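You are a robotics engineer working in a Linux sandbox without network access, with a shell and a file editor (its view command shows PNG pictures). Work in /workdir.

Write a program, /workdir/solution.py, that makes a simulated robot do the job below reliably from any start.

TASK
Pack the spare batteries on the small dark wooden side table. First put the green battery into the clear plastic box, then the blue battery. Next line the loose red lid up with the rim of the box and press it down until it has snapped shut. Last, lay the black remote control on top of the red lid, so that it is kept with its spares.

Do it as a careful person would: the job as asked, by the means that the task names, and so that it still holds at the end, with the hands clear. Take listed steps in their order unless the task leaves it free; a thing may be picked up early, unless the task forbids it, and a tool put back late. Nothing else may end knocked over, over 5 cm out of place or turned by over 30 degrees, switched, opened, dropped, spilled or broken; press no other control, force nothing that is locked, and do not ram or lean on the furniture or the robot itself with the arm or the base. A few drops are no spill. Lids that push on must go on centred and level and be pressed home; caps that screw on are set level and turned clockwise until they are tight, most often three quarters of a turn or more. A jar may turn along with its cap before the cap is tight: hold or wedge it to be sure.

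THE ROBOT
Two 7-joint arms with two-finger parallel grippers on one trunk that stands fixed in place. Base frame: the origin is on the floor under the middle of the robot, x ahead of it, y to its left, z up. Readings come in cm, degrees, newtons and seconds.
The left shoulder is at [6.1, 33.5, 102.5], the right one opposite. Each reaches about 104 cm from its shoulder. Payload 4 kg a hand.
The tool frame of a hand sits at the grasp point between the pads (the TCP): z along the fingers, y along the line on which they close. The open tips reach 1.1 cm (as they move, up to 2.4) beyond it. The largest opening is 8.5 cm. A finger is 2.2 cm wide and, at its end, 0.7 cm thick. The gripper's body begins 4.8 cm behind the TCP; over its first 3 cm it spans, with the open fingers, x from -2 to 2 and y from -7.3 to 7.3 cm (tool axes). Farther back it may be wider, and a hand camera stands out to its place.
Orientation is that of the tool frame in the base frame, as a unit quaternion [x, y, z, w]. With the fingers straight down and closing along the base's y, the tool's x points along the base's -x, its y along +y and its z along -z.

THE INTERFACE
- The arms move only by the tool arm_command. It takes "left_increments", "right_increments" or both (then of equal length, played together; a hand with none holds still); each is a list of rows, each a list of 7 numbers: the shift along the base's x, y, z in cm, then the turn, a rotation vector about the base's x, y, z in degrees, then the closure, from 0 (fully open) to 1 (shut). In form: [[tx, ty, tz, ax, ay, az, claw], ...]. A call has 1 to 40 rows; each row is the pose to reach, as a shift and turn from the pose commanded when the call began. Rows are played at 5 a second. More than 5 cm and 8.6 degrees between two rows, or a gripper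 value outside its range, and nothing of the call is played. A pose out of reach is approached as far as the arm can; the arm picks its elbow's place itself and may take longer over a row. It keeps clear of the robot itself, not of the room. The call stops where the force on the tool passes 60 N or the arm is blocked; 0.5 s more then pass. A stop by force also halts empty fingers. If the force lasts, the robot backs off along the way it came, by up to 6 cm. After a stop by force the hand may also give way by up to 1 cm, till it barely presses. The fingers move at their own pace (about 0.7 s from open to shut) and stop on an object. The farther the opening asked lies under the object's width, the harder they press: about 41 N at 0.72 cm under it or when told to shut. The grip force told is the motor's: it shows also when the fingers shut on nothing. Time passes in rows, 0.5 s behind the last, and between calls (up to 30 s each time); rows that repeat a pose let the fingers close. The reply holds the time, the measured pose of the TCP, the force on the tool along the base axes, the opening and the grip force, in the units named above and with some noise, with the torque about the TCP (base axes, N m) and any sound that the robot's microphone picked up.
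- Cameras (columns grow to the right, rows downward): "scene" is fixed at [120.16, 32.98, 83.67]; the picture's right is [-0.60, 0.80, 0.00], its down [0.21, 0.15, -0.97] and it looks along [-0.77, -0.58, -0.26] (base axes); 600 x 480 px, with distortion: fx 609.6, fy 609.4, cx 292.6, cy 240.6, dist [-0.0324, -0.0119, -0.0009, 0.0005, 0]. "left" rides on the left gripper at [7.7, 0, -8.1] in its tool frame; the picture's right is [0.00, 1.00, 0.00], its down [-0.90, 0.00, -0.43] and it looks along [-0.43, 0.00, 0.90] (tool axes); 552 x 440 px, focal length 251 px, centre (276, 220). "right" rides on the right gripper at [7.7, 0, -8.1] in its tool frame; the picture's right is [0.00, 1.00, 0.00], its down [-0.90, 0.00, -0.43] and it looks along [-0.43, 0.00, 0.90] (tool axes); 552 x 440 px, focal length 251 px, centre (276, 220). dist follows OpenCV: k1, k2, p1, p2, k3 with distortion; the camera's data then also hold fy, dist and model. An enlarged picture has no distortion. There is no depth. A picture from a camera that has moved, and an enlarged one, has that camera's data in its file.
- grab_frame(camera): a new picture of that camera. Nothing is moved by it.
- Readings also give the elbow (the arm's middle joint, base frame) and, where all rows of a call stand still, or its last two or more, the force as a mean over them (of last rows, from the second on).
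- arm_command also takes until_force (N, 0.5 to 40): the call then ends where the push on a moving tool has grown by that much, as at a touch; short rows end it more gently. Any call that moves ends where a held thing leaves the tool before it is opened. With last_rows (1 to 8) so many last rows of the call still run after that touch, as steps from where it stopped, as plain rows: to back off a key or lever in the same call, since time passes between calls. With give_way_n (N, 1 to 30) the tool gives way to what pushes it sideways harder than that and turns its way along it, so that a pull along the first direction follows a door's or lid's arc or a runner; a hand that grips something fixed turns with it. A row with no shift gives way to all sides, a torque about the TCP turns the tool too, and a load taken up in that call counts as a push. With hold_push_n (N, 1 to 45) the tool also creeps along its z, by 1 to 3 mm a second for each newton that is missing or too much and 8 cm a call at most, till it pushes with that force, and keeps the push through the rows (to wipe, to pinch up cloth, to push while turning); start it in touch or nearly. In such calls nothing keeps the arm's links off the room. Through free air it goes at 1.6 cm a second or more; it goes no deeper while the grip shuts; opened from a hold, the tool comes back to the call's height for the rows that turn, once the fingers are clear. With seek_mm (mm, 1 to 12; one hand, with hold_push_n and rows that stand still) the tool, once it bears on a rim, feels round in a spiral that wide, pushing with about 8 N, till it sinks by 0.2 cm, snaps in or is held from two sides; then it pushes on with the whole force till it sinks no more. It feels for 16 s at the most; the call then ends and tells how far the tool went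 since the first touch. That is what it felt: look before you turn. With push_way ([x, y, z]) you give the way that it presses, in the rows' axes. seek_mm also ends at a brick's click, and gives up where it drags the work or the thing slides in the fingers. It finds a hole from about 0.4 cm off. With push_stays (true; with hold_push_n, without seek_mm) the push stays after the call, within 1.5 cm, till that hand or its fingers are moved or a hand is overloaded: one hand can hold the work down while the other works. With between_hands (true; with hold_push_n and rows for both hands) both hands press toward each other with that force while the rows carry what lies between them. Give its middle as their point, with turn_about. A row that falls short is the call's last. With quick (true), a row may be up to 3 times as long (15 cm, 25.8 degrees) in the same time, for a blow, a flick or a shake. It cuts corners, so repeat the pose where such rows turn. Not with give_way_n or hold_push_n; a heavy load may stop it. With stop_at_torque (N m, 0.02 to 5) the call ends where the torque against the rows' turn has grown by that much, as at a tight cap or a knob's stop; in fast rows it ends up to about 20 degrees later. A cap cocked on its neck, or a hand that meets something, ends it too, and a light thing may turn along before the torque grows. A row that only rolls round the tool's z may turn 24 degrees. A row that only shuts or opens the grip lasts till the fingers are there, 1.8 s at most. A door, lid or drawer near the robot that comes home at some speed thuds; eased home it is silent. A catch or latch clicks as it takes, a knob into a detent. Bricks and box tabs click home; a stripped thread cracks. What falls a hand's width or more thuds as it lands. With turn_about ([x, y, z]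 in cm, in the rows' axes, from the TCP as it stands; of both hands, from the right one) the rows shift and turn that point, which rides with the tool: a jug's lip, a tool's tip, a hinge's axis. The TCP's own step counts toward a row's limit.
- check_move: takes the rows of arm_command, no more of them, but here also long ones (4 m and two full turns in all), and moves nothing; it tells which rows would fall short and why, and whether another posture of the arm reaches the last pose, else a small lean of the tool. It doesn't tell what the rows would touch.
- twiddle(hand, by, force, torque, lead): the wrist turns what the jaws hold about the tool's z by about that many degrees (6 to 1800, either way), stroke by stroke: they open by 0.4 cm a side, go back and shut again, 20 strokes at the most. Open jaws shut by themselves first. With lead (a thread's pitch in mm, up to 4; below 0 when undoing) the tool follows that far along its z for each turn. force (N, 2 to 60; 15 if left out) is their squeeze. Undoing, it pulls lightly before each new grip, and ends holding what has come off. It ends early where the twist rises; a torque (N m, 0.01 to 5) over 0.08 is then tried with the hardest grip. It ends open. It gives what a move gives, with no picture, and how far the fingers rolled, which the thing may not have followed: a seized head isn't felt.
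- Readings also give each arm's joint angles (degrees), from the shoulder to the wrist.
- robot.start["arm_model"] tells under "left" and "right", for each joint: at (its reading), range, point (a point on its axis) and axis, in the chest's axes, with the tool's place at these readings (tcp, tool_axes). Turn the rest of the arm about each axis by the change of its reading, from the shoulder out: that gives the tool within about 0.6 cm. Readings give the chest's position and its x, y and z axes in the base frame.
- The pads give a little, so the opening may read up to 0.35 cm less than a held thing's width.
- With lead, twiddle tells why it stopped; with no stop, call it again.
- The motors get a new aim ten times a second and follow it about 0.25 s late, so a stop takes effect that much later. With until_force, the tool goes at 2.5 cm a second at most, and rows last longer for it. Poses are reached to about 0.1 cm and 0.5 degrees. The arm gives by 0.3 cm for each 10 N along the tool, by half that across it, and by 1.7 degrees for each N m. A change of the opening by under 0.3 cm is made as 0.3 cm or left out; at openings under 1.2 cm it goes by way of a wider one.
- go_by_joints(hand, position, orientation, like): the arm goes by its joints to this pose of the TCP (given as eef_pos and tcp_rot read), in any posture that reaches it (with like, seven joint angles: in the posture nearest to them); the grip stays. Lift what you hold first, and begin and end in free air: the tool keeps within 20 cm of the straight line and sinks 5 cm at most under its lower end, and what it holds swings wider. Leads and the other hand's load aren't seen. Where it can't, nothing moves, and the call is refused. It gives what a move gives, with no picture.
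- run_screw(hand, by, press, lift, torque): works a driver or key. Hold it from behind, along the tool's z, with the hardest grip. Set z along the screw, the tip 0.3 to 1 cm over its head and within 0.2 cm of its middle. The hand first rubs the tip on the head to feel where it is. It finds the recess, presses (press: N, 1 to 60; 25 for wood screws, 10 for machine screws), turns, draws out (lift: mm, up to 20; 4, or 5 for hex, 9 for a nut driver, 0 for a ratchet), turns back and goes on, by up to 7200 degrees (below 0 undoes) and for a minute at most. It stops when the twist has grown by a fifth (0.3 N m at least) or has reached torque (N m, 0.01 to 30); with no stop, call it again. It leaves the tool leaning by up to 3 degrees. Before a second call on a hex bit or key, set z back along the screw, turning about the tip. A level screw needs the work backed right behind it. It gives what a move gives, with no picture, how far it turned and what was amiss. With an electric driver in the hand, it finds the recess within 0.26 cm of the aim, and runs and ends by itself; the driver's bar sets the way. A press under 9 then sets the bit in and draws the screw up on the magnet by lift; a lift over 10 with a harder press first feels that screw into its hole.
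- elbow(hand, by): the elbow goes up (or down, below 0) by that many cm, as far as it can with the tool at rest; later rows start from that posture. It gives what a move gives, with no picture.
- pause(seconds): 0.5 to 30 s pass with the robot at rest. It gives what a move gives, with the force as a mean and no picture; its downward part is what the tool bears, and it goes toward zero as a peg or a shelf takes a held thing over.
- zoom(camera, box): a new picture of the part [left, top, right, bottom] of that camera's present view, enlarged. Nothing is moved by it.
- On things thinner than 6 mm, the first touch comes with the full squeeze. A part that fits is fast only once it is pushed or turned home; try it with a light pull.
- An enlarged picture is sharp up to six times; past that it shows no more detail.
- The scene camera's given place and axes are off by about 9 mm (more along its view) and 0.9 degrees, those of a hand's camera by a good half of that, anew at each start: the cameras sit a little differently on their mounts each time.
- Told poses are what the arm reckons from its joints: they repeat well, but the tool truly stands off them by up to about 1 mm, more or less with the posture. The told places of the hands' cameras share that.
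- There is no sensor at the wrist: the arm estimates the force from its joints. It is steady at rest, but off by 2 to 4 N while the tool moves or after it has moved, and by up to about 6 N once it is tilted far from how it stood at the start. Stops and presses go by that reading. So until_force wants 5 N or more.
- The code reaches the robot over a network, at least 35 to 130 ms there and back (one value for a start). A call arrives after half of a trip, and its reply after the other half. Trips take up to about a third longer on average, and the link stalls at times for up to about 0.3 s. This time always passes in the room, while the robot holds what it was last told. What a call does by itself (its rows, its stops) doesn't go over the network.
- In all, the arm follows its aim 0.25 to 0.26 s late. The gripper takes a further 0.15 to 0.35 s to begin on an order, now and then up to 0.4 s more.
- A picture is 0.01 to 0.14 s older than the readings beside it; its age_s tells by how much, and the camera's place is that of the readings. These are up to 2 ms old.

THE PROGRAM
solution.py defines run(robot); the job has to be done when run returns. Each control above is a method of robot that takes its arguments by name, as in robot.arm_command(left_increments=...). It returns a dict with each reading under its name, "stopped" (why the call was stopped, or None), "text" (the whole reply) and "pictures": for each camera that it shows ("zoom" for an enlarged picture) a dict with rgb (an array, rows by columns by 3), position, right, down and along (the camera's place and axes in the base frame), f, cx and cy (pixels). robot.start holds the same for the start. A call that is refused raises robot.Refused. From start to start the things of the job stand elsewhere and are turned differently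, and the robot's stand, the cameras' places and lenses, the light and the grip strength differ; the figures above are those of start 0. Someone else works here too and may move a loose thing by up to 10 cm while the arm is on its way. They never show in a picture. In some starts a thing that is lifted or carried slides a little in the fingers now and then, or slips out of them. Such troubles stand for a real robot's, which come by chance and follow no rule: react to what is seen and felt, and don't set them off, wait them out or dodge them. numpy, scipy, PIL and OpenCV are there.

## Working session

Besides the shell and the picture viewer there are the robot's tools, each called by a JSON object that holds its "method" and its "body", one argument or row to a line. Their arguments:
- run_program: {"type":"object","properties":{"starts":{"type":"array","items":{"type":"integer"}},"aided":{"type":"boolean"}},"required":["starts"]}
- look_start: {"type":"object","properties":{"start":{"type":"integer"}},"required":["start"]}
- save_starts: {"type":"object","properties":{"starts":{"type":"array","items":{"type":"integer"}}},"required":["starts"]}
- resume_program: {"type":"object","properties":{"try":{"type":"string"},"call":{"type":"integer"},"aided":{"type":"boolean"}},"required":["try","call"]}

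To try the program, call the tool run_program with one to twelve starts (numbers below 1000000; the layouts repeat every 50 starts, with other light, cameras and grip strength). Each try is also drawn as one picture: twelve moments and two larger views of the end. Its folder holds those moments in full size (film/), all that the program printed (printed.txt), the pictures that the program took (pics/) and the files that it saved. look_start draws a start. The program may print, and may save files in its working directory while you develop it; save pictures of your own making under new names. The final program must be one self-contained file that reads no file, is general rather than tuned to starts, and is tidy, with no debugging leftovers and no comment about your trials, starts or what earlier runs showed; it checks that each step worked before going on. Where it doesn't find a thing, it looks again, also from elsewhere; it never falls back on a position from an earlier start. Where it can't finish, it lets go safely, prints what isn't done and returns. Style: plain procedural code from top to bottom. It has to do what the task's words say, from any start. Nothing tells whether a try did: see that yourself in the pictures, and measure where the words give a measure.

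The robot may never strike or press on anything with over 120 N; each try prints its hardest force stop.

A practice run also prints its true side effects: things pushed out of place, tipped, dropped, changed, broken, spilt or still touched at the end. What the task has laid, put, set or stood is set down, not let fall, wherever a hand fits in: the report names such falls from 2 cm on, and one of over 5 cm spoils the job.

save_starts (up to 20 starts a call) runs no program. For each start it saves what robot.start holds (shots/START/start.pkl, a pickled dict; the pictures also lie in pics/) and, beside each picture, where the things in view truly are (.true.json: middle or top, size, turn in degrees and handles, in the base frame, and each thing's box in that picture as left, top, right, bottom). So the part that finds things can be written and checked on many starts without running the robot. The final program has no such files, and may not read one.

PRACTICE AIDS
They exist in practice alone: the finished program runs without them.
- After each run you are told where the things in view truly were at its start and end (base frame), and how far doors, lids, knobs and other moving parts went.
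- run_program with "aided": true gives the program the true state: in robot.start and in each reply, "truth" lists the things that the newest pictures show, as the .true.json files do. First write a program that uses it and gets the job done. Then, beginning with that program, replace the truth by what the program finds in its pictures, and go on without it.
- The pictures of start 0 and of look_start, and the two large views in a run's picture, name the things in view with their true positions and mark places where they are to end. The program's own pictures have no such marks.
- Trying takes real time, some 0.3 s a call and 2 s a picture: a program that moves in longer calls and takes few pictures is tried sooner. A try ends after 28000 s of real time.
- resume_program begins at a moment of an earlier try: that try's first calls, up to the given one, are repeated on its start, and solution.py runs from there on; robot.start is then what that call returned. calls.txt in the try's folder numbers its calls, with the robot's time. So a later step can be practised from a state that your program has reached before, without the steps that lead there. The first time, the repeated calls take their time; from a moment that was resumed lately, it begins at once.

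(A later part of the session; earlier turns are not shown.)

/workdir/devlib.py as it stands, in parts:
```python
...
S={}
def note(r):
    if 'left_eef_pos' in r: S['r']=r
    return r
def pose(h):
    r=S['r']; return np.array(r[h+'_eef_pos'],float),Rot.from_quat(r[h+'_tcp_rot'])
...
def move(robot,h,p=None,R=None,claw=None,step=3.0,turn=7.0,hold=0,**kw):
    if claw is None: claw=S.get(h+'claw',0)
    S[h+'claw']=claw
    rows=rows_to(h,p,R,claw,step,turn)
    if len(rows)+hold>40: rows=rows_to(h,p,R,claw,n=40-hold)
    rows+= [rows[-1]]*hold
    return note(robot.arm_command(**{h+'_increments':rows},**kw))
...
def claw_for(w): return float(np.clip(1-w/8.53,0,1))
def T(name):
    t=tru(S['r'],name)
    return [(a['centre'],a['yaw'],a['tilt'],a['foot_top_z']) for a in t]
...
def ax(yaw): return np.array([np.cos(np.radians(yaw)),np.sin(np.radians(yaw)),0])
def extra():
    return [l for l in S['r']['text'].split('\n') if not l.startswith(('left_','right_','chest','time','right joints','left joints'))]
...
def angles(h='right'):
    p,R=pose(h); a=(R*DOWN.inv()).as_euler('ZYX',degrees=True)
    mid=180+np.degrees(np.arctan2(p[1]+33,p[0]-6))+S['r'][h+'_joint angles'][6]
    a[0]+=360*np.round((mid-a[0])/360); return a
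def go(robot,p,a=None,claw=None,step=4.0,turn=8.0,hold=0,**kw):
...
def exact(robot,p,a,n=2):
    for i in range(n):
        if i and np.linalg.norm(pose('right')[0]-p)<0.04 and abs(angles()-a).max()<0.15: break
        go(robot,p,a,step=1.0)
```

{"method": "run_program", "body": {
  "starts": [27,1],
  "aided": true
}}

```text
start 27: the program ran to its end; ended at 111 s after 79 calls; force stops 0; side effects: none; picture: runs/015_start27/film.png
truly, at the start (base frame, cm): rechargeable battery middle [72.8, 6.4, 47.7], turned 169.0 degrees; food box middle [69.0, -19.2, 50.0], turned -90.0 degrees; rechargeable battery middle [62.6, -4.2, 47.7], turned 9.0 degrees; disc player remote middle [53.8, 0.1, 47.9], turned 162.0 degrees; lid middle [54.5, -19.2, 48.8], turned -90.0 degrees; disc player remote stop button middle [51.5, -3.6, 49.0], slid to -0.0 (shut 0.0, open 0.2); disc player remote play button middle [53.6, -4.2, 49.0], slid to -0.0 (shut 0.0, open 0.2); disc player remote eject button middle [52.9, -6.5, 49.0], slid to -0.0 (shut 0.0, open 0.2); grey cushion middle [22.1, -48.0, 52.3]; coaster middle [77.0, -2.2, 47.2], turned -90.0 degrees
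truly, at the end (base frame, cm): rechargeable battery middle [72.8, 6.4, 47.7], turned 169.0 degrees; food box middle [69.0, -19.2, 50.0], turned -90.0 degrees; rechargeable battery middle [63.0, -4.2, 47.7], turned 9.0 degrees; disc player remote middle [53.8, 0.1, 47.9], turned 162.0 degrees; lid middle [54.5, -19.2, 48.8], turned -90.0 degrees; disc player remote play button middle [53.6, -4.3, 49.1], slid to -0.0 (shut 0.0, open 0.2); disc player remote stop button middle [51.5, -3.6, 49.1], slid to -0.0 (shut 0.0, open 0.2); disc player remote eject button middle [52.8, -6.6, 49.0], slid to -0.0 (shut 0.0, open 0.2); coaster middle [77.0, -2.2, 47.2], turned -90.0 degrees
truly, parts that move: disc player remote stop button slides from 0 (shut) to 2 (open) mm: -0 at the start, -0 to -0 on the way, -0 at the end; disc player remote play button slides from 0 (shut) to 2 (open) mm: -0 at the start, -0 to -0 on the way, -0 at the end; disc player remote eject button slides from 0 (shut) to 2 (open) mm: -0 at the start, -0 to -0 on the way, -0 at the end

start 1: the program ran to its end; ended at 114 s after 79 calls; force stops 0; side effects: none; picture: runs/015_start1/film.png
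truly, at the start (base frame, cm): rechargeable battery middle [66.2, 0.7, 47.7], turned 96.0 degrees; food box middle [69.9, -26.2, 50.0], turned 37.0 degrees; rechargeable battery middle [61.0, -11.2, 47.7], turned -90.0 degrees; disc player remote middle [53.0, -5.2, 47.9], turned -90.0 degrees; lid middle [49.5, -23.2, 48.8], turned -90.0 degrees; disc player remote play button middle [57.2, -4.1, 49.0], slid to -0.0 (shut 0.0, open 0.2); disc player remote eject button middle [59.6, -4.1, 49.0], slid to -0.0 (shut 0.0, open 0.2); disc player remote stop button middle [57.2, -6.3, 49.0], slid to -0.0 (shut 0.0, open 0.2); coaster middle [72.0, -6.2, 47.2], turned -90.0 degrees
truly, at the end (base frame, cm): rechargeable battery middle [66.2, 0.7, 47.7], turned 96.0 degrees; food box middle [69.9, -26.2, 50.0], turned 37.0 degrees; rechargeable battery middle [61.0, -11.5, 47.7], turned -90.0 degrees; disc player remote middle [53.3, -4.7, 47.9], turned -85.0 degrees; lid middle [49.5, -23.2, 48.8], turned -90.0 degrees; disc player remote play button middle [57.4, -3.3, 49.1], slid to -0.0 (shut 0.0, open 0.2); disc player remote stop button middle [57.6, -5.5, 49.1], slid to -0.0 (shut 0.0, open 0.2); disc player remote eject button middle [59.8, -3.1, 49.1], slid to -0.0 (shut 0.0, open 0.2); coaster middle [72.0, -6.2, 47.2], turned -90.0 degrees
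truly, parts that move: disc player remote play button slides from 0 (shut) to 2 (open) mm: -0 at the start, -0 to -0 on the way, -0 at the end; disc player remote eject button slides from 0 (shut) to 2 (open) mm: -0 at the start, -0 to -0 on the way, -0 at the end; disc player remote stop button slides from 0 (shut) to 2 (open) mm: -0 at the start, -0 to -0 on the way, -0 at the end
```

```bash
cd /workdir; for s in 27 1; do echo == $s; cut -c1-150 runs/015_start$s/res.txt | awk 'NR%1==0' | sed 's/carry/c/' ; done
```

```text
== 27
at t 15.2 z 49.67 w 2.95 gf 0.0 ([0.1, 0.0, -2.0], (9.0, 0)) []
shut t 16.5 z 49.7 w 1.4 gf 20.2 ([-0.0, 0.1, -2.0], (9.0, 0)) []
up t 18.0 z 53.72 w 1.4 gf 20.0 ([0.0, 0.1, -2.0], (9.0, 0)) []
c t 19.3 z 59.7 w 1.4 gf 19.8 ([0.0, 0.1, -2.0], (9.0, 1)) []
c t 20.7 z 59.69 w 1.4 gf 19.9 ([-0.0, 0.0, -2.0], (9.0, 1)) []
c t 22.2 z 53.65 w 1.4 gf 19.9 ([0.0, 0.1, -2.0], (9.0, 0)) []
c t 23.6 z 59.76 w 1.4 gf 20.0 ([0.0, 0.0, -2.0], (9.0, 0)) []
c t 24.9 z 59.67 w 1.4 gf 20.5 ([0.0, 0.1, -2.0], (9.0, 0)) []
c t 26.6 z 53.75 w 1.4 gf 20.6 ([0.0, 0.1, -2.0], (9.0, 0)) []
c t 27.9 z 59.69 w 1.4 gf 20.5 ([-0.0, 0.1, -2.0], (9.0, 0)) []
c t 29.3 z 59.72 w 1.4 gf 20.4 ([-0.0, 0.1, -2.0], (9.0, 0)) []
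c t 30.8 z 53.69 w 1.4 gf 20.0 ([0.1, 0.1, -2.0], (9.0, 0)) []
put t 35.0 z 55.73 w 2.99 gf 0.0 ([-0.1, 0.1, -8.0], (9.0, 0)) []
at t 40.4 z 49.58 w 6.98 gf 0.0 ([-0.1, -0.1, -1.7], (162.0, 0)) []
shut t 41.7 z 49.49 w 4.79 gf 18.8 ([0.1, 0.0, -1.6], (162.0, 0)) []
up t 43.2 z 53.43 w 4.79 gf 20.1 ([0.0, 0.1, -1.6], (162.0, 0)) []
c t 44.6 z 59.52 w 4.79 gf 20.8 ([0.0, 0.0, -1.6], (162.0, 0)) []
c t 45.9 z 59.5 w 4.79 gf 21.0 ([0.0, -0.0, -1.8], (162.0, 1)) []
c t 47.5 z 53.46 w 4.79 gf 20.4 ([0.0, 0.0, -1.9], (162.0, 0)) []
c t 48.9 z 59.51 w 4.79 gf 20.5 ([0.0, 0.1, -1.8], (162.0, 1)) []
c t 50.2 z 59.46 w 4.79 gf 20.6 ([0.0, 0.1, -1.9], (162.0, 1)) []
c t 51.8 z 53.47 w 4.79 gf 20.9 ([-0.0, -0.0, -1.9], (162.0, 0)) []
c t 53.1 z 59.57 w 4.79 gf 21.2 ([-0.0, -0.0, -1.9], (162.0, 1)) []
c t 54.3 z 59.5 w 4.79 gf 19.9 ([0.0, 0.0, -1.8], (162.0, 1)) []
c t 55.8 z 53.46 w 4.79 gf 20.3 ([0.0, 0.0, -1.9], (162.0, 0)) []
put t 60.4 z 55.57 w 7.06 gf 0.0 ([0.0, -0.0, -7.7], (162.0, 0)) []
at t 65.6 z 49.85 w 3.02 gf 0.1 ([-0.0, -0.1, -2.1], (9.0, 0)) []
shut t 66.8 z 49.61 w 1.4 gf 21.0 ([-0.0, 0.0, -1.9], (9.0, 2)) []
up t 68.4 z 53.68 w 1.4 gf 21.1 ([0.1, -0.0, -1.9], (9.0, 2)) []
c t 69.7 z 59.76 w 1.4 gf 20.6 ([-0.0, -0.0, -1.9], (9.0, 2)) []
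c t 71.1 z 59.67 w 1.4 gf 20.7 ([0.0, -0.0, -1.9], (9.0, 2)) []
c t 72.8 z 53.69 w 1.4 gf 21.5 ([0.0, 0.0, -1.9], (9.0, 2)) []
c t 74.2 z 59.76 w 1.4 gf 21.3 ([-0.0, -0.0, -1.9], (9.0, 2)) []
c t 75.5 z 59.63 w 1.4 gf 20.7 ([0.0, 0.0, -1.8], (9.0, 2)) []
c t 77.0 z 53.72 w 1.4 gf 21.0 ([0.0, -0.0, -1.9], (9.0, 2)) []
c t 78.2 z 59.7 w 1.4 gf 20.7 ([-0.0, -0.0, -1.9], (9.0, 2)) []
c t 79.5 z 59.74 w 1.4 gf 20.4 ([0.0, 0.0, -1.9], (9.0, 2)) []
c t 81.3 z 53.69 w 1.4 gf 21.0 ([0.1, 0.0, -1.8], (9.0, 0)) []
put t 85.7 z 55.73 w 2.99 gf 0.0 ([0.4, -0.1, -8.0], (9.0, 45)) []
at t 91.1 z 49.44 w 6.98 gf 0.0 ([-0.1, 0.0, -1.5], (162.0, 0)) []
shut t 92.4 z 49.43 w 4.79 gf 20.8 ([-0.0, 0.0, -1.5], (162.0, 0)) []
up t 93.9 z 53.53 w 4.79 gf 20.5 ([-0.0, 0.0, -1.5], (162.0, 0)) []
c t 95.1 z 59.49 w 4.79 gf 20.4 ([0.0, 0.0, -1.5], (162.0, 0)) []
c t 96.4 z 59.49 w 4.79 gf 20.5 ([-0.0, -0.0, -1.5], (162.0, 0)) []
c t 98.2 z 53.5 w 4.79 gf 20.3 ([-0.0, 0.0, -1.5], (162.0, 0)) []
c t 99.5 z 59.51 w 4.79 gf 20.2 ([0.0, -0.0, -1.5], (162.0, 0)) []
c t 100.8 z 59.47 w 4.79 gf 20.7 ([0.0, -0.0, -1.5], (162.0, 0)) []
c t 102.4 z 53.49 w 4.79 gf 20.3 ([-0.0, 0.1, -1.5], (162.0, 0)) []
c t 103.8 z 59.53 w 4.79 gf 20.5 ([0.0, -0.0, -1.5], (162.0, 0)) []
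c t 105.1 z 59.5 w 4.79 gf 20.7 ([-0.0, 0.0, -1.5], (162.0, 0)) []
c t 106.7 z 53.5 w 4.79 gf 20.3 ([0.0, -0.0, -1.5], (162.0, 0)) []
put t 111.4 z 55.57 w 7.06 gf 0.0 ([0.0, 0.0, -7.7], (162.0, 0)) []
== 1
at t 13.3 z 49.7 w 3.05 gf 0.1 ([-0.0, -0.0, -2.0], (-90.0, 0)) []
shut t 14.6 z 49.7 w 1.4 gf 16.4 ([0.0, -0.0, -2.0], (-90.0, 0)) []
up t 16.2 z 53.67 w 1.4 gf 17.0 ([-0.1, -0.0, -2.3], (-90.0, 0)) []
c t 17.5 z 59.73 w 1.4 gf 16.5 ([-0.0, -0.0, -2.2], (-90.0, 0)) []
c t 18.7 z 59.65 w 1.4 gf 16.4 ([0.0, -0.0, -2.1], (-90.0, 0)) []
c t 20.3 z 53.64 w 1.4 gf 16.9 ([0.0, -0.0, -2.2], (-90.0, 0)) []
c t 21.7 z 59.73 w 1.4 gf 16.8 ([0.0, 0.0, -2.2], (-90.0, 0)) []
c t 23.1 z 59.74 w 1.4 gf 16.5 ([-0.0, -0.1, -2.2], (-90.0, 0)) []
c t 24.6 z 53.66 w 1.4 gf 17.2 ([-0.0, -0.1, -2.3], (-90.0, 0)) []
c t 26.2 z 59.75 w 1.4 gf 16.2 ([-0.0, -0.1, -2.2], (-90.0, 0)) []
c t 27.5 z 59.69 w 1.4 gf 16.8 ([0.0, 0.0, -2.3], (-90.0, 0)) []
c t 29.1 z 53.7 w 1.4 gf 16.9 ([-0.0, -0.0, -2.3], (-90.0, 0)) []
put t 34.1 z 55.7 w 3.05 gf 0.0 ([0.1, 0.1, -8.0], (-90.0, 0)) []
at t 39.2 z 49.45 w 7.03 gf 0.1 ([-0.0, -0.1, -1.6], (-90.0, 0)) []
shut t 40.5 z 49.58 w 4.79 gf 18.0 ([0.0, 0.0, -1.7], (-90.0, 0)) []
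up t 41.9 z 53.58 w 4.68 gf 1.3 ([0.2, 0.5, -5.7], (-86.0, 0)) []
c t 42.5 z 54.11 w 4.0 gf 0.0 ([0.2, 0.5, -6.2], (-86.0, 0)) ['stopped in row 1 (right hand): the held thing left the tool; the comma']
c t 44.0 z 59.51 w 4.0 gf 0.1 ([-0.8, 6.5, -11.6], (-86.0, 0)) []
c t 45.6 z 53.5 w 4.0 gf 0.0 ([0.1, 0.5, -5.6], (-86.0, 0)) []
c t 47.0 z 59.47 w 4.0 gf 0.0 ([0.3, 0.5, -11.6], (-86.0, 0)) []
c t 48.4 z 59.52 w 4.0 gf 0.0 ([-0.9, 6.4, -11.6], (-86.0, 0)) []
c t 49.9 z 53.42 w 4.0 gf 0.1 ([0.2, 0.6, -5.5], (-86.0, 0)) []
c t 51.3 z 59.49 w 4.0 gf 0.0 ([0.2, 0.5, -11.6], (-86.0, 0)) []
c t 52.7 z 59.63 w 4.0 gf 0.1 ([-0.8, 6.5, -11.7], (-86.0, 0)) []
c t 54.4 z 53.44 w 4.0 gf 0.0 ([0.2, 0.5, -5.5], (-86.0, 0)) []
put t 58.5 z 55.51 w 7.0 gf 0.1 ([0.3, 0.4, -7.6], (-85.0, 0)) []
at t 65.3 z 49.71 w 3.0 gf 0.1 ([-0.1, 0.1, -2.0], (-90.0, 0)) []
shut t 66.6 z 49.69 w 1.4 gf 18.4 ([0.0, 0.0, -1.9], (-91.0, 0)) []
up t 68.2 z 53.64 w 1.4 gf 18.6 ([0.1, -0.0, -1.8], (-91.0, 0)) []
c t 69.5 z 59.76 w 1.4 gf 18.5 ([0.0, -0.0, -1.9], (-91.0, 0)) []
c t 70.9 z 59.69 w 1.4 gf 18.4 ([0.0, 0.0, -1.9], (-91.0, 0)) []
c t 72.5 z 53.63 w 1.4 gf 18.2 ([0.0, 0.0, -1.8], (-91.0, 0)) []
c t 74.0 z 59.72 w 1.4 gf 18.2 ([0.0, -0.0, -1.9], (-90.0, 0)) []
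c t 75.4 z 59.76 w 1.4 gf 18.7 ([0.1, 0.0, -1.9], (-90.0, 0)) []
c t 77.7 z 53.77 w 1.4 gf 18.9 ([0.0, -0.0, -1.9], (-91.0, 0)) []
c t 79.7 z 59.55 w 1.4 gf 18.6 ([0.0, 0.0, -1.8], (-90.0, 0)) []
c t 81.0 z 59.73 w 1.4 gf 17.9 ([0.0, 0.0, -1.9], (-90.0, 1)) []
c t 82.6 z 53.7 w 1.4 gf 18.0 ([0.1, 0.0, -1.9], (-91.0, 0)) []
put t 87.0 z 55.68 w 3.0 gf 0.1 ([-0.0, -0.4, -8.0], (-90.0, 45)) []
at t 93.7 z 49.48 w 7.0 gf 0.1 ([0.1, -0.1, -1.6], (-85.0, 0)) []
shut t 95.0 z 49.47 w 4.84 gf 18.6 ([0.0, -0.0, -1.6], (-85.0, 0)) []
up t 96.5 z 53.5 w 4.84 gf 24.0 ([0.0, -0.1, -1.6], (-85.0, 0)) []
c t 97.9 z 59.5 w 4.84 gf 24.7 ([0.0, -0.0, -1.6], (-85.0, 0)) []
c t 99.3 z 59.48 w 4.84 gf 24.5 ([0.1, 0.0, -1.6], (-85.0, 0)) []
c t 100.8 z 53.47 w 4.84 gf 24.9 ([0.1, -0.0, -1.6], (-85.0, 0)) []
c t 102.2 z 59.6 w 4.84 gf 24.6 ([0.0, 0.0, -1.6], (-85.0, 0)) []
c t 103.6 z 59.49 w 4.84 gf 24.4 ([0.1, -0.0, -1.6], (-85.0, 0)) []
c t 105.2 z 53.48 w 4.84 gf 25.1 ([0.0, 0.0, -1.6], (-85.0, 0)) []
c t 106.5 z 59.45 w 4.84 gf 24.2 ([0.0, -0.0, -1.6], (-85.0, 0)) []
c t 107.9 z 59.58 w 4.84 gf 24.9 ([0.1, -0.0, -1.6], (-85.0, 0)) []
c t 109.5 z 53.44 w 4.84 gf 24.0 ([0.1, -0.0, -1.5], (-85.0, 0)) []
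put t 113.8 z 55.51 w 7.03 gf 0.2 ([0.0, -0.0, -7.6], (-85.0, 0)) []
```

```bash
cd /workdir; cat > exp.py <<'EOF'
import sys
def st(tag):
    r=S['r']; p=pose('right')[0]; l=T('lid')[0]; b=T('food box')[0]; R=Rot.from_euler('z',S['d'],degrees=True)
    print(tag,'t',r['time'],p,'Fz',r['right_contact_force'][2],'w',r['right_width'],'rel',R.inv().apply(np.array(l[0])-b[0]).round(1),(l[1]-b[1]+90)%180-90,l[2],'box',b[0][:2],[e[:160] for e in extra()])
def rel(robot,rows,c,**kw): return note(robot.arm_command(right_increments=[[*map(float,r),0,0,0,c] for r in rows],**kw))
def run(robot):
    sys.stdout=open('res.txt','w')
    note(robot.start); h='right'
    move(robot,'left',[38,30,93],step=5)
    L=np.array(T('lid')[0][0])*[1,1,0]; by=T('food box')[0][1]; S['d']=d=(by%180)-90
    go(robot,L+[0,0,66],[270,0,0],claw_for(2.4))
    for s in (0,0,0,0.05,0.05,0.05,-0.05,-0.05,0,0,1,0,0,-1,0):
        rel(robot,[[0,0,s]],claw_for(2.4)); print(s,pose(h)[0],angles().round(2))
    a=[270,0,0]; g=L+[-4.05,0,51.74]
    Rz=Rot.from_euler('z',d,degrees=True); a2=np.array([a[0]+d,0,0])
    for k,off in enumerate([(0.3,0),(-0.3,0),(0,0.3),(0.2,-0.2),(-0.2,0.2),(0.45,0.1)]):
        go(robot,g+[0,0,1],a,claw_for(2.0)); exact(robot,g,a)
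        rel(robot,[[0,0,0]],claw_for(0.9)); S['rightclaw']=claw_for(0.9); st('shut')
        go(robot,g*[1,1,0]+[0,0,59.3],a,step=2)
        if S['r']['right_width']<1.1: break
        c=np.array(T('food box')[0][0])*[1,1,0]
        p=c+Rz.apply([-4.3,0,0])+[0,0,58.3]
        go(robot,p+[0,0,1],a2,step=2); 
        e=c-np.array(T('lid')[0][0])*[1,1,0]; p=pose(h)[0]*[1,1,0]+[0,0,58.3]+e+Rz.apply([*off,0]); exact(robot,p,a2,2);print(off);st('over')
        go(robot,p+[0,0,-2],a2,step=0.2,until_force=5); st('down')
        if k%2==int(by)%2 and S['r']['stopped']:
            rel(robot,[[0,0,0]]*2,claw_for(0.9),hold_push_n=8,seek_mm=5); st('seekheld')
        rel(robot,[[0,0,0]],claw_for(1.7)); st('open'); rel(robot,[[0,0,2]],claw_for(1.7))
        c=np.array(T('lid')[0][0])*[1,1,0]
        go(robot,c+[0,0,58],a2,1); go(robot,c+[0,0,55],step=0.2,until_force=5); st('touch')
        if pose(h)[0][2]>56.05:
            rel(robot,[[0,0,0]]*2,1,hold_push_n=8,seek_mm=6); st('seektip')
        rel(robot,[[0,0,2]],1); st('end')
        l=T('lid')[0]; c=np.array(l[0])*[1,1,0]
        go(robot,c+[0,0,55],step=0.2,until_force=5); z=pose(h)[0][2]; rel(robot,[[0,0,2]],1)
        a=[a2[0]+(l[1]-a2[0]+90)%180-90,0,0]; g=c-4.15*ax(a[0]+90)+[0,0,z+0.05]
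    sys.stdout.flush()
EOF
cat devlib.py exp.py > solution.py
```

```text
(no output)
```

{"method": "run_program", "body": {
  "starts": [4,15,2],
  "aided": true
}}

```text
start 4: the program ran to its end; ended at 63 s after 39 calls; force stops 0; side effects: none; picture: runs/016_start4/film.png
truly, at the start (base frame, cm): rechargeable battery middle [65.9, 5.8, 47.7], turned -54.0 degrees; food box middle [70.4, -15.5, 50.0], turned -101.0 degrees; rechargeable battery middle [56.3, -2.6, 47.7], turned 60.0 degrees; disc player remote middle [51.3, 5.1, 47.9], turned -97.0 degrees; lid middle [52.7, -15.0, 48.8], turned -90.0 degrees; disc player remote play button middle [55.6, 5.7, 49.0], slid to -0.0 (shut 0.0, open 0.2); disc player remote eject button middle [58.0, 5.4, 49.0], slid to -0.0 (shut 0.0, open 0.2); disc player remote stop button middle [55.3, 3.5, 49.0], slid to -0.0 (shut 0.0, open 0.2); coaster middle [75.2, 2.0, 47.2], turned -90.0 degrees
truly, at the end (base frame, cm): rechargeable battery middle [65.9, 5.8, 47.7], turned -54.0 degrees; food box middle [68.7, -14.6, 50.0], turned -101.0 degrees; rechargeable battery middle [56.3, -2.6, 47.7], turned 60.0 degrees; disc player remote middle [51.3, 5.1, 47.9], turned -97.0 degrees; lid middle [71.1, -15.1, 53.4], turned -103.0 degrees; coaster middle [75.2, 2.0, 47.2], turned -90.0 degrees; disc player remote stop button middle [55.3, 3.5, 49.0], slid to -0.0 (shut 0.0, open 0.2); disc player remote eject button middle [58.0, 5.4, 49.0], slid to -0.0 (shut 0.0, open 0.2); disc player remote play button middle [55.6, 5.7, 49.0], slid to -0.0 (shut 0.0, open 0.2)
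truly, parts that move: disc player remote play button slides from 0 (shut) to 2 (open) mm: -0 at the start, -0 to -0 on the way, -0 at the end; disc player remote eject button slides from 0 (shut) to 2 (open) mm: -0 at the start, -0 to -0 on the way, -0 at the end; disc player remote stop button slides from 0 (shut) to 2 (open) mm: -0 at the start, -0 to -0 on the way, -0 at the end

start 15: the program ran to its end; ended at 108 s after 57 calls; force stops 0; side effects: none; picture: runs/016_start15/film.png
truly, at the start (base frame, cm): rechargeable battery middle [73.1, 4.0, 47.7], turned 0.0 degrees; food box middle [72.0, -17.5, 50.0], turned 85.0 degrees; rechargeable battery middle [69.6, -3.0, 47.7], turned -90.0 degrees; disc player remote middle [61.6, 3.0, 47.9], turned -90.0 degrees; lid middle [58.1, -15.0, 48.8], turned -90.0 degrees; disc player remote play button middle [65.8, 4.1, 49.0], slid to -0.0 (shut 0.0, open 0.2); disc player remote eject button middle [68.2, 4.1, 49.0], slid to -0.0 (shut 0.0, open 0.2); disc player remote stop button middle [65.8, 1.9, 49.0], slid to -0.0 (shut 0.0, open 0.2); coaster middle [80.6, 2.0, 47.2], turned -90.0 degrees
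truly, at the end (base frame, cm): rechargeable battery middle [73.1, 4.0, 47.7], turned 0.0 degrees; food box middle [67.7, -18.1, 50.0], turned 84.0 degrees; rechargeable battery middle [69.6, -3.0, 47.7], turned -90.0 degrees; disc player remote middle [61.6, 3.0, 47.9], turned -90.0 degrees; lid middle [70.1, -18.4, 53.4], turned -97.0 degrees; disc player remote stop button middle [65.8, 1.9, 49.0], slid to -0.0 (shut 0.0, open 0.2); disc player remote play button middle [65.8, 4.1, 49.0], slid to -0.0 (shut 0.0, open 0.2); disc player remote eject button middle [68.2, 4.1, 49.0], slid to -0.0 (shut 0.0, open 0.2); coaster middle [80.6, 2.0, 47.2], turned -90.0 degrees
truly, parts that move: disc player remote play button slides from 0 (shut) to 2 (open) mm: -0 at the start, -0 to -0 on the way, -0 at the end; disc player remote eject button slides from 0 (shut) to 2 (open) mm: -0 at the start, -0 to -0 on the way, -0 at the end; disc player remote stop button slides from 0 (shut) to 2 (open) mm: -0 at the start, -0 to -0 on the way, -0 at the end

start 2: the program ran to its end; ended at 156 s after 75 calls; force stops 0; side effects: none; picture: runs/016_start2/film.png
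truly, at the start (base frame, cm): rechargeable battery middle [64.5, 1.4, 47.7], turned 0.0 degrees; food box middle [66.7, -20.0, 50.0], turned 104.0 degrees; rechargeable battery middle [61.0, -5.6, 47.7], turned -90.0 degrees; disc player remote middle [53.0, 0.4, 47.9], turned -90.0 degrees; lid middle [49.5, -17.6, 48.8], turned -90.0 degrees; disc player remote eject button middle [59.6, 1.5, 49.0], slid to -0.0 (shut 0.0, open 0.2); disc player remote play button middle [57.2, 1.5, 49.0], slid to -0.0 (shut 0.0, open 0.2); disc player remote stop button middle [57.2, -0.7, 49.0], slid to -0.0 (shut 0.0, open 0.2); coaster middle [72.0, -0.6, 47.2], turned -90.0 degrees; grey cushion middle [17.1, -53.0, 52.3]
truly, at the end (base frame, cm): rechargeable battery middle [64.5, 1.4, 47.7], turned 0.0 degrees; food box middle [66.3, -21.7, 50.0], turned 104.0 degrees; rechargeable battery middle [61.0, -5.6, 47.7], turned -90.0 degrees; disc player remote middle [53.0, 0.4, 47.9], turned -90.0 degrees; lid middle [63.9, -22.3, 53.4], turned -76.0 degrees; disc player remote stop button middle [57.2, -0.7, 49.0], slid to -0.0 (shut 0.0, open 0.2); disc player remote eject button middle [59.6, 1.5, 49.0], slid to -0.0 (shut 0.0, open 0.2); disc player remote play button middle [57.2, 1.5, 49.0], slid to -0.0 (shut 0.0, open 0.2); coaster middle [72.0, -0.6, 47.2], turned -90.0 degrees
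truly, parts that move: disc player remote eject button slides from 0 (shut) to 2 (open) mm: -0 at the start, -0 to -0 on the way, -0 at the end; disc player remote play button slides from 0 (shut) to 2 (open) mm: -0 at the start, -0 to -0 on the way, -0 at the end; disc player remote stop button slides from 0 (shut) to 2 (open) mm: -0 at the start, -0 to -0 on the way, -0 at the end
```

```bash
cd /workdir; head -15 runs/016_start4/res.txt; for s in 4 15 2; do echo == $s; tail -n +16 runs/016_start$s/res.txt | cut -c1-260 | sed "s/'stopped in row .* asked;.*/STOP/; s/  */ /g" ; done
```

```text
0 [ 52.67 -15.06  65.93] [ 2.6984e+02 -1.6000e-01  0.0000e+00]
0 [ 52.68 -15.06  65.95] [ 2.6984e+02 -1.6000e-01  0.0000e+00]
0 [ 52.68 -15.06  65.94] [ 2.6984e+02 -1.6000e-01  0.0000e+00]
0.05 [ 52.68 -15.06  66.04] [ 2.6984e+02 -1.6000e-01  0.0000e+00]
0.05 [ 52.69 -15.06  66.03] [ 2.6984e+02 -1.6000e-01  0.0000e+00]
0.05 [ 52.67 -15.04  66.16] [ 2.6984e+02 -1.6000e-01  0.0000e+00]
-0.05 [ 52.68 -15.04  66.04] [ 2.6984e+02 -1.6000e-01  0.0000e+00]
-0.05 [ 52.68 -15.04  66.04] [ 2.6984e+02 -1.6000e-01  0.0000e+00]
0 [ 52.68 -15.04  66.05] [ 2.6984e+02 -1.6000e-01  0.0000e+00]
0 [ 52.68 -15.04  66.04] [ 2.6984e+02 -1.6000e-01  0.0000e+00]
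1 [ 52.73 -15.02  67.1 ] [ 2.6984e+02 -8.0000e-02  8.0000e-02]
0 [ 52.73 -15.02  67.06] [ 2.6984e+02 -1.6000e-01  0.0000e+00]
0 [ 52.73 -15.02  67.07] [ 2.6984e+02 -1.6000e-01  0.0000e+00]
-1 [ 52.65 -15.07  66.02] [ 2.6984e+02 -1.6000e-01  0.0000e+00]
0 [ 52.66 -15.06  66.05] [ 2.6984e+02 -1.6000e-01  0.0000e+00]
== 4
shut t 20.7 [ 48.64 -14.97 51.74] Fz -0.6 w 1.19 rel [-17.3 -2.8 -1.2] 11.0 0 box [70.4, -15.5] []
(0.3, 0)
over t 26.0 [ 66.5 -14.77 58.35] Fz -0.5 w 1.19 rel [ 0.3 -0. 5.4] 0.0 0 box [70.4, -15.5] []
down t 28.9 [ 66.52 -14.75 56.79] Fz 0.4 w 1.19 rel [0.3 0.1 3.9] 0.0 0 box [70.4, -15.5] ["stopped in row 11 (right hand): the force on the tool changed by as much as was asked; the commanded pose now lies on the row's line, as far along as the tool g"]
open t 30.1 [ 66.53 -14.76 56.8 ] Fz 0.3 w 1.73 rel [0.6 0.1 3.9] 1.0 1 box [70.4, -15.5] []
touch t 35.4 [ 70.85 -15.47 56.47] Fz 1.1 w 0.0 rel [0.4 0.1 3.6] 0.0 9 box [70.4, -15.5] ["stopped in row 12 (right hand): the force on the tool changed by as much as was asked; the commanded pose now lies on the row's line, as far along as the tool g"]
seektip t 52.5 [ 71.37 -15. 56.24] Fz 7.3 w 0.0 rel [2.3 0. 3.4] 0.0 14 box [68.8, -14.6] ['the right tool went since the first touch: [0.49, 0.49, -0.2]']
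end t 54.1 [ 71.16 -15.23 57.8 ] Fz -0.7 w 0.0 rel [ 2.4 -0.1 3.4] 0.0 14 box [68.7, -14.6] []
shut t 62.1 [ 67.01 -14.16 56.6 ] Fz 9.1 w 0.81 rel [ 1.3 -0. 5.5] -1.0 39 box [68.7, -14.6] []
== 15
shut t 25.9 [ 54.04 -15.05 51.77] Fz 0.3 w 1.19 rel [-13.9 1.3 -1.2] 5.0 0 box [72.0, -17.5] []
(0.3, 0)
over t 31.0 [ 68.02 -17.28 58.27] Fz -0.3 w 1.19 rel [ 0.3 -0.1 5.4] 0.0 0 box [72.0, -17.5] []
down t 33.7 [ 68.12 -17.25 56.82] Fz -0.1 w 1.19 rel [ 0.4 -0.1 3.9] 0.0 0 box [72.0, -17.5] ["stopped in row 10 (right hand): the force on the tool changed by as much as was asked; the commanded pose now lies on the row's line, as far along as the tool g"]
open t 34.8 [ 68.01 -17.22 56.86] Fz -0.1 w 1.72 rel [ 0.5 -0.1 3.8] 0.0 3 box [72.0, -17.5] []
touch t 40.0 [ 72.45 -17.55 56.45] Fz 2.4 w 0.0 rel [0.3 0. 3.6] 0.0 9 box [72.0, -17.5] ["stopped in row 12 (right hand): the force on the tool changed by as much as was asked; the commanded pose now lies on the row's line, as far along as the tool g"]
seektip t 57.3 [ 72.66 -18.19 56.21] Fz 9.1 w 0.0 rel [ 2.1 -0.1 3.4] 0.0 13 box [70.3, -17.9] ['the right tool went since the first touch: [0.2, -0.64, -0.18]']
end t 58.8 [ 72.24 -18.43 57.61] Fz 0.6 w 0.0 rel [ 2. -0. 3.4] 0.0 13 box [69.9, -18.1] []
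shut t 67.5 [ 68.08 -17.8 56.78] Fz 15.5 w 0.79 rel [1.4 0.1 4.7] 1.0 17 box [69.9, -18.1] []
(-0.3, 0)
over t 71.8 [ 63.6 -17.69 58.21] Fz 0.1 w 0.82 rel [1.6 0.1 3.7] 2.0 12 box [69.9, -18.1] []
down t 74.4 [ 63.68 -17.73 56.29] Fz 0.5 w 0.82 rel [1.6 0.1 3.7] 2.0 12 box [69.9, -18.1] []
open t 75.5 [ 63.68 -17.73 56.3 ] Fz 0.6 w 1.65 rel [1.6 0.1 3.7] 2.0 12 box [69.9, -18.1] []
touch t 80.5 [ 71.66 -18.07 56.58] Fz 1.6 w 0.0 rel [1.7 0.1 3.7] 3.0 12 box [69.9, -18.1] ["stopped in row 12 (right hand): the force on the tool changed by as much as was asked; the commanded pose now lies on the row's line, as far along as the tool g"]
seektip t 97.7 [ 71.26 -18.51 56.11] Fz 8.1 w 0.0 rel [ 3.3 -0.1 3.2] 1.0 18 box [67.8, -18.2] ['the right tool went since the first touch: [-0.37, -0.43, -0.44]']
end t 98.5 [ 70.84 -18.46 57.45] Fz 0.6 w 0.0 rel [ 3. -0.1 3.3] 0.0 16 box [67.6, -18.1] []
shut t 106.6 [ 66.8 -17.93 56.78] Fz 16.7 w 0.79 rel [2.3 0. 4.7] -1.0 16 box [67.7, -18.1] []
== 2
shut t 27.6 [ 45.41 -17.6 51.74] Fz 1.9 w 1.2 rel [-15.9 6.4 -1.2] -14.0 0 box [66.7, -20.0] []
(0.3, 0)
over t 33.7 [ 62.95 -21.01 58.3 ] Fz -1.9 w 1.2 rel [ 0.4 -0.1 5.4] 0.0 0 box [66.7, -20.0] []
down t 36.5 [ 62.89 -21.07 56.82] Fz -1.2 w 1.2 rel [ 0.3 -0.1 3.9] 0.0 0 box [66.7, -20.0] ["stopped in row 11 (right hand): the force on the tool changed by as much as was asked; the commanded pose now lies on the row's line, as far along as the tool g"]
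seekheld t 53.8 [ 62.65 -21.6 56.78] Fz 7.3 w 1.2 rel [ 0.5 -0. 3.8] 0.0 0 box [66.3, -20.7] ['the right tool went since the first touch: [-0.27, -0.55, -0.04]']
open t 55.4 [ 62.62 -21.61 56.8 ] Fz 1.2 w 1.73 rel [0.7 0. 3.9] 0.0 0 box [66.3, -20.7] []
touch t 60.1 [ 66.78 -20.6 56.48] Fz 1.4 w 0.0 rel [0.4 0. 3.6] 0.0 10 box [66.3, -20.7] ["stopped in row 11 (right hand): the force on the tool changed by as much as was asked; the commanded pose now lies on the row's line, as far along as the tool g"]
seektip t 77.4 [ 66.61 -21.25 56.32] Fz 9.1 w 0.0 rel [ 1.6 -0.1 3.5] 0.0 12 box [64.8, -21.6] ['the right tool went since the first touch: [-0.17, -0.67, -0.13]']
end t 79.0 [ 66.15 -21.27 57.84] Fz -0.2 w 0.0 rel [1.1 0. 3.5] 0.0 11 box [64.8, -21.6] []
shut t 88.3 [ 62.01 -22.21 56.74] Fz 8.2 w 1.2 rel [1.5 0. 3.9] 0.0 1 box [64.8, -21.6] []
(-0.3, 0)
over t 92.1 [ 60.43 -22.74 58.3 ] Fz 0.3 w 1.2 rel [-0.3 -0. 5.4] 1.0 0 box [64.8, -21.6] []
down t 94.9 [ 60.44 -22.64 56.44] Fz 3.0 w 1.2 rel [-0.1 0. 3.7] 1.0 3 box [64.7, -21.6] []
open t 96.2 [ 60.42 -22.61 56.29] Fz 1.1 w 1.73 rel [0. 0.1 3.1] 0.0 0 box [64.7, -21.6] []
touch t 101.2 [ 64.83 -21.59 55.93] Fz -0.4 w 0.0 rel [0. 0.1 3.1] 0.0 0 box [64.7, -21.6] ["stopped in row 12 (right hand): the force on the tool changed by as much as was asked; the commanded pose now lies on the row's line, as far along as the tool g"]
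end t 102.0 [ 64.71 -21.48 57.87] Fz -1.2 w 0.0 rel [0. 0.1 3.1] 0.0 0 box [64.7, -21.6] []
shut t 110.4 [ 60.62 -22.37 55.96] Fz -0.5 w 1.2 rel [0. 0. 3.1] 0.0 0 box [64.8, -21.5] []
(0, 0.3)
over t 114.2 [ 60.5 -22.2 58.3] Fz -1.0 w 1.2 rel [-0. 0.3 5.4] 1.0 1 box [64.7, -21.5] []
down t 116.6 [ 60.51 -22.17 57.28] Fz -0.8 w 1.2 rel [-0. 0.4 4.4] 0.0 4 box [64.7, -21.6] ["stopped in row 9 (right hand): the force on the tool changed by as much as was asked; the commanded pose now lies on the row's line, as far along as the tool go"]
seekheld t 121.8 [ 60.39 -22.39 56.1 ] Fz -1.0 w 0.87 rel [-0.4 -0. 3.6] -1.0 10 box [64.6, -21.5] ['the right tool went since the first touch: [-0.09, -0.3, -0.73]', 'stopped in row 2 (right hand): the held thing left the tool; the commanded pose is now th
open t 122.9 [ 60.34 -22.4 56.09] Fz -1.6 w 1.63 rel [-0.4 -0.1 3.6] -1.0 9 box [64.6, -21.5] []
touch t 128.0 [ 64.29 -21.63 56.49] Fz 0.4 w 0.0 rel [-0.4 -0.1 3.6] -1.0 9 box [64.6, -21.5] ["stopped in row 11 (right hand): the force on the tool changed by as much as was asked; the commanded pose now lies on the row's line, as far along as the tool g"]
seektip t 145.2 [ 64.13 -22.34 56.29] Fz 6.5 w 0.0 rel [-2. -0. 3.4] -1.0 13 box [66.2, -21.7] ['the right tool went since the first touch: [-0.12, -0.68, -0.15]']
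end t 146.3 [ 63.7 -22.33 57.7 ] Fz 0.1 w 0.0 rel [-2.5 -0. 3.4] 0.0 14 box [66.2, -21.7] []
shut t 154.8 [ 59.77 -23.29 56.44] Fz -0.5 w 1.01 rel [-2.5 -0. 3.4] 0.0 14 box [66.3, -21.7] []
```

```bash
cd /workdir; cat > truths.py <<'EOF'
import json,pickle,numpy as np
def truth(s):
    T={}
    for c in ['scene','left','right']:
        for t in json.load(open(f'shots/{s%50}/pics/000_{c}.true.json'))['things']:
            T[(t['name'],tuple(t['centre']))]=t
    return list(T.values())
if __name__=='__main__':
  for s in range(30):
    T=truth(s); o=[]
    for n in ('food box','rechargeable battery','disc player remote','lid'):
        for t in T:
            if t['name']==n:
                c=np.array(t['centre'][:2])-[6,-33]; az=np.degrees(np.arctan2(c[1],c[0]))
                y=t['yaw']+(90 if n[0] in 'r' else 0)+(90 if n[0]=='d' else 0)*0
                o.append('%s %.1f rel%3d'%(n[:3],np.hypot(*c),abs((y-az+90)%180-90)))
    b=[t for t in T if t['name']=='food box']
    print(s,b and b[0]['centre'][:2],b and b[0]['yaw'],' | '.join(o))
EOF
python3 truths.py
```

```text
0 [78.6, -19.6] 82.0 foo 73.8 rel 71 | rec 75.4 rel 68 | rec 64.9 rel 63 | dis 62.6 rel 32 | lid 55.4 rel 71
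1 [69.9, -26.2] 37.0 foo 64.3 rel 30 | rec 69.0 rel 23 | rec 59.2 rel 21 | dis 54.6 rel 59 | lid 44.6 rel 77
2 [66.7, -20.0] 104.0 foo 62.1 rel 88 | rec 67.9 rel 59 | rec 61.4 rel 26 | dis 57.7 rel 54 | lid 46.1 rel 70
3 [79.0, -19.8] -148.0 foo 74.2 rel 21 | rec 81.2 rel 62 | rec 71.9 rel 57 | dis 70.7 rel 59 | lid 60.1 rel 72
4 [70.4, -15.5] -101.0 foo 66.7 rel 63 | rec 71.4 rel  3 | rec 58.8 rel 61 | dis 59.2 rel 42 | lid 50.0 rel 68
5 [82.0, -21.9] 75.0 foo 76.8 rel 66 | rec 81.5 rel 30 | rec 67.9 rel 75 | dis 60.5 rel 38 | lid 55.2 rel 75
6 [68.7, -26.3] -174.0 foo 63.1 rel  0 | rec 70.6 rel 63 | rec 64.4 rel 22 | dis 60.0 rel 58 | lid 49.6 rel 74
7 [69.0, -19.5] -90.0 foo 64.4 rel 77 | rec 63.7 rel 28 | rec 58.1 rel 12 | dis 64.4 rel 54 | lid 50.3 rel 74
8 [69.5, -25.5] -108.0 foo 63.9 rel 65 | rec 65.1 rel 64 | rec 59.1 rel 21 | dis 56.4 rel 65 | lid 44.5 rel 77
9 [72.2, -22.7] -15.0 foo 67.0 rel 23 | rec 72.8 rel 20 | rec 64.7 rel 10 | dis 58.1 rel  9 | lid 50.6 rel 73
10 [71.0, -27.0] -164.0 foo 65.3 rel 10 | rec 71.4 rel 76 | rec 61.3 rel 15 | dis 58.9 rel  5 | lid 49.1 rel 80
11 [65.7, -21.3] -62.0 foo 60.8 rel 73 | rec 76.6 rel 80 | rec 59.3 rel 51 | dis 55.7 rel 46 | lid 45.0 rel 74
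12 [69.7, -21.8] 26.0 foo 64.7 rel 16 | rec 67.6 rel 59 | rec 56.6 rel 12 | dis 59.5 rel 31 | lid 45.9 rel 71
13 [77.0, -22.4] -139.0 foo 71.8 rel 32 | rec 75.2 rel 64 | rec 69.2 rel 21 | dis 62.8 rel 70 | lid 54.6 rel 76
14 [74.5, -20.7] 116.0 foo 69.6 rel 74 | rec 74.7 rel 58 | rec 61.7 rel  8 | dis 64.6 rel 53 | lid 52.6 rel 67
15 [72.0, -17.5] 85.0 foo 67.8 rel 71 | rec 76.6 rel 61 | rec 70.3 rel 25 | dis 66.2 rel 57 | lid 55.1 rel 70
16 [68.7, -16.8] -143.0 foo 64.8 rel 22 | rec 70.4 rel 58 | rec 60.6 rel 79 | dis 60.3 rel 53 | lid 48.4 rel 68
17 [74.8, -22.9] 3.0 foo 69.5 rel  5 | rec 73.0 rel 84 | rec 63.6 rel 39 | dis 59.0 rel 88 | lid 50.1 rel 75
18 [81.9, -20.7] 109.0 foo 76.9 rel 80 | rec 81.5 rel 62 | rec 75.5 rel 31 | dis 65.6 rel 73 | lid 60.3 rel 72
19 [68.4, -26.8] 81.0 foo 62.7 rel 75 | rec 69.6 rel 65 | rec 60.9 rel 43 | dis 60.7 rel 84 | lid 49.4 rel 79
20 [80.4, -18.3] 109.0 foo 75.8 rel 82 | rec 81.2 rel 62 | rec 75.1 rel 23 | dis 70.7 rel 59 | lid 60.1 rel 72
21 [74.4, -18.8] 24.0 foo 69.9 rel 12 | rec 72.6 rel 63 | rec 61.1 rel 58 | dis 62.0 rel 60 | lid 51.9 rel 75
22 [75.5, -21.3] 70.0 foo 70.5 rel 60 | rec 70.6 rel 64 | rec 64.5 rel 21 | dis 58.6 rel 44 | lid 49.9 rel 76
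23 [77.4, -23.9] 71.0 foo 72.0 rel 63 | rec 70.0 rel 20 | rec 56.8 rel 71 | dis 59.6 rel 43 | lid 49.4 rel 78
24 [79.0, -21.4] -99.0 foo 73.9 rel 71 | rec 71.8 rel 45 | rec 57.6 rel 17 | dis 60.4 rel 53 | lid 48.5 rel 68
25 [71.7, -10.6] 156.0 foo 69.4 rel 42 | rec 72.4 rel 59 | rec 58.2 rel 65 | dis 62.2 rel 54 | lid 50.5 rel 69
26 [64.7, -11.3] 169.0 foo 62.6 rel 31 | rec 66.4 rel 56 | rec 59.7 rel 30 | dis 56.5 rel 50 | lid 44.0 rel 65
27 [69.0, -19.2] -90.0 foo 64.5 rel 77 | rec 77.6 rel 48 | rec 63.5 rel 72 | dis 58.1 rel 52 | lid 50.4 rel 74
28 [68.8, -21.3] -67.0 foo 63.9 rel 77 | rec 79.0 rel 40 | rec 60.5 rel 16 | dis 56.1 rel 54 | lid 45.5 rel 72
29 [78.9, -19.3] 61.0 foo 74.2 rel 50 | rec 80.0 rel 62 | rec 67.8 rel 36 | dis 65.4 rel 43 | lid 58.7 rel 72
```

```bash
cd /workdir; cat > exp.py <<'EOF'
import sys
def st(tag):
    r=S['r']; p=pose('right')[0]; l=T('lid')[0]; b=T('food box')[0]; R=Rot.from_euler('z',(b[1]%180)-90,degrees=True)
    print(tag,p[2],'F',r['right_contact_force'][2],'w',r['right_width'],'rel',R.inv().apply(np.array(l[0])-b[0]).round(1),(l[1]-b[1]+90)%180-90,l[2],'box',b[0][:2],b[1],'STOP' if r['stopped'] else '',[e[:40] for e in extra() if not e.startswith('stopped')])
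def rel(robot,rows,c,**kw): return note(robot.arm_command(right_increments=[[*map(float,r),0,0,0,c] for r in rows],**kw))
def run(robot):
    sys.stdout=open('res.txt','w')
    note(robot.start); h='right'
    move(robot,'left',[38,30,93],step=5)
    L=np.array(T('lid')[0][0])*[1,1,0]; by0=int(T('food box')[0][1])
    go(robot,L+[0,0,66],[270,0,0],claw_for(2.4))
    a=[270,0,0]; g=L+[-4.05,0,51.74]
    tests={-101:[(0,0,0),(0.25,0,0),(0,0.15,0),(0,-0.15,0),(-0.2,0,0),(0,0,1.5),(0.1,0.25,0),(0,-0.25,0)],85:[(0,0,0),(0,0.1,-1),(0.2,-0.1,1),(-0.2,0.1,0),(0,0,-2),(0.3,0.2,0),(0,-0.2,0),(0,0.3,0)],104:[(0,0,0),(0.1,0.1,0.5),(0.2,-0.2,0),(0,0.2,0),(-0.3,0,0),(0,0,2),(0.4,0,0),(0,-0.3,0)]}[by0]
    for k,off in enumerate(tests):
        go(robot,g+[0,0,1],a,claw_for(2.0)); exact(robot,g,a)
        rel(robot,[[0,0,0]],claw_for(0.9)); S['rightclaw']=claw_for(0.9)
        go(robot,g*[1,1,0]+[0,0,59.3],a,step=2)
        if S['r']['right_width']<1.1: st('lost'); break
        c=np.array(T('food box')[0][0])*[1,1,0]; d=(T('food box')[0][1]%180)-90
        Rz=Rot.from_euler('z',d,degrees=True); a2=np.array([270+d+off[2],0,0])
        go(robot,c+Rz.apply([-4.3,0,0])+[0,0,59],a2,step=2)
        e=c-np.array(T('lid')[0][0])*[1,1,0]; p=pose(h)[0]*[1,1,0]+e+Rz.apply([off[0],off[1],0]); print(off)
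        u=Rz.apply([1,0,0]); edge=np.array([0,0,6.1-2.35])
        piv=p-0.35*u
        def at(x,z,roll):
            R=Rot.from_rotvec(-np.cross([0,0,1],u)*roll,degrees=True)
            return piv+x*u+[0,0,53.1+z]+R.apply(0.35*u+edge),[a2[0],0,roll]
        exact(robot,*at(-0.55,1.0,7)); st('over')
        go(robot,*at(-0.55,-0.45,7),step=0.25,until_force=5); st('hook')
        go(robot,*at(0.25,-0.45,7),step=0.2); st('push')
        go(robot,*at(0.22,-0.65,3),step=0.2,turn=1,until_force=5); st('level')
        rel(robot,[[0,0,0]],claw_for(1.7)); st('open'); rel(robot,[[0,0,2]],claw_for(1.7))
        l=T('lid')[0]; c=np.array(l[0])*[1,1,0]
        if l[0][2]>53.2: st('FAIL'); break
        a=[a2[0]+(l[1]-a2[0]+90)%180-90,0,0]; g=c-4.15*ax(a[0]+90)+[0,0,55.97]
    sys.stdout.flush()
EOF
cat devlib.py exp.py > solution.py
```

```text
(no output)
```

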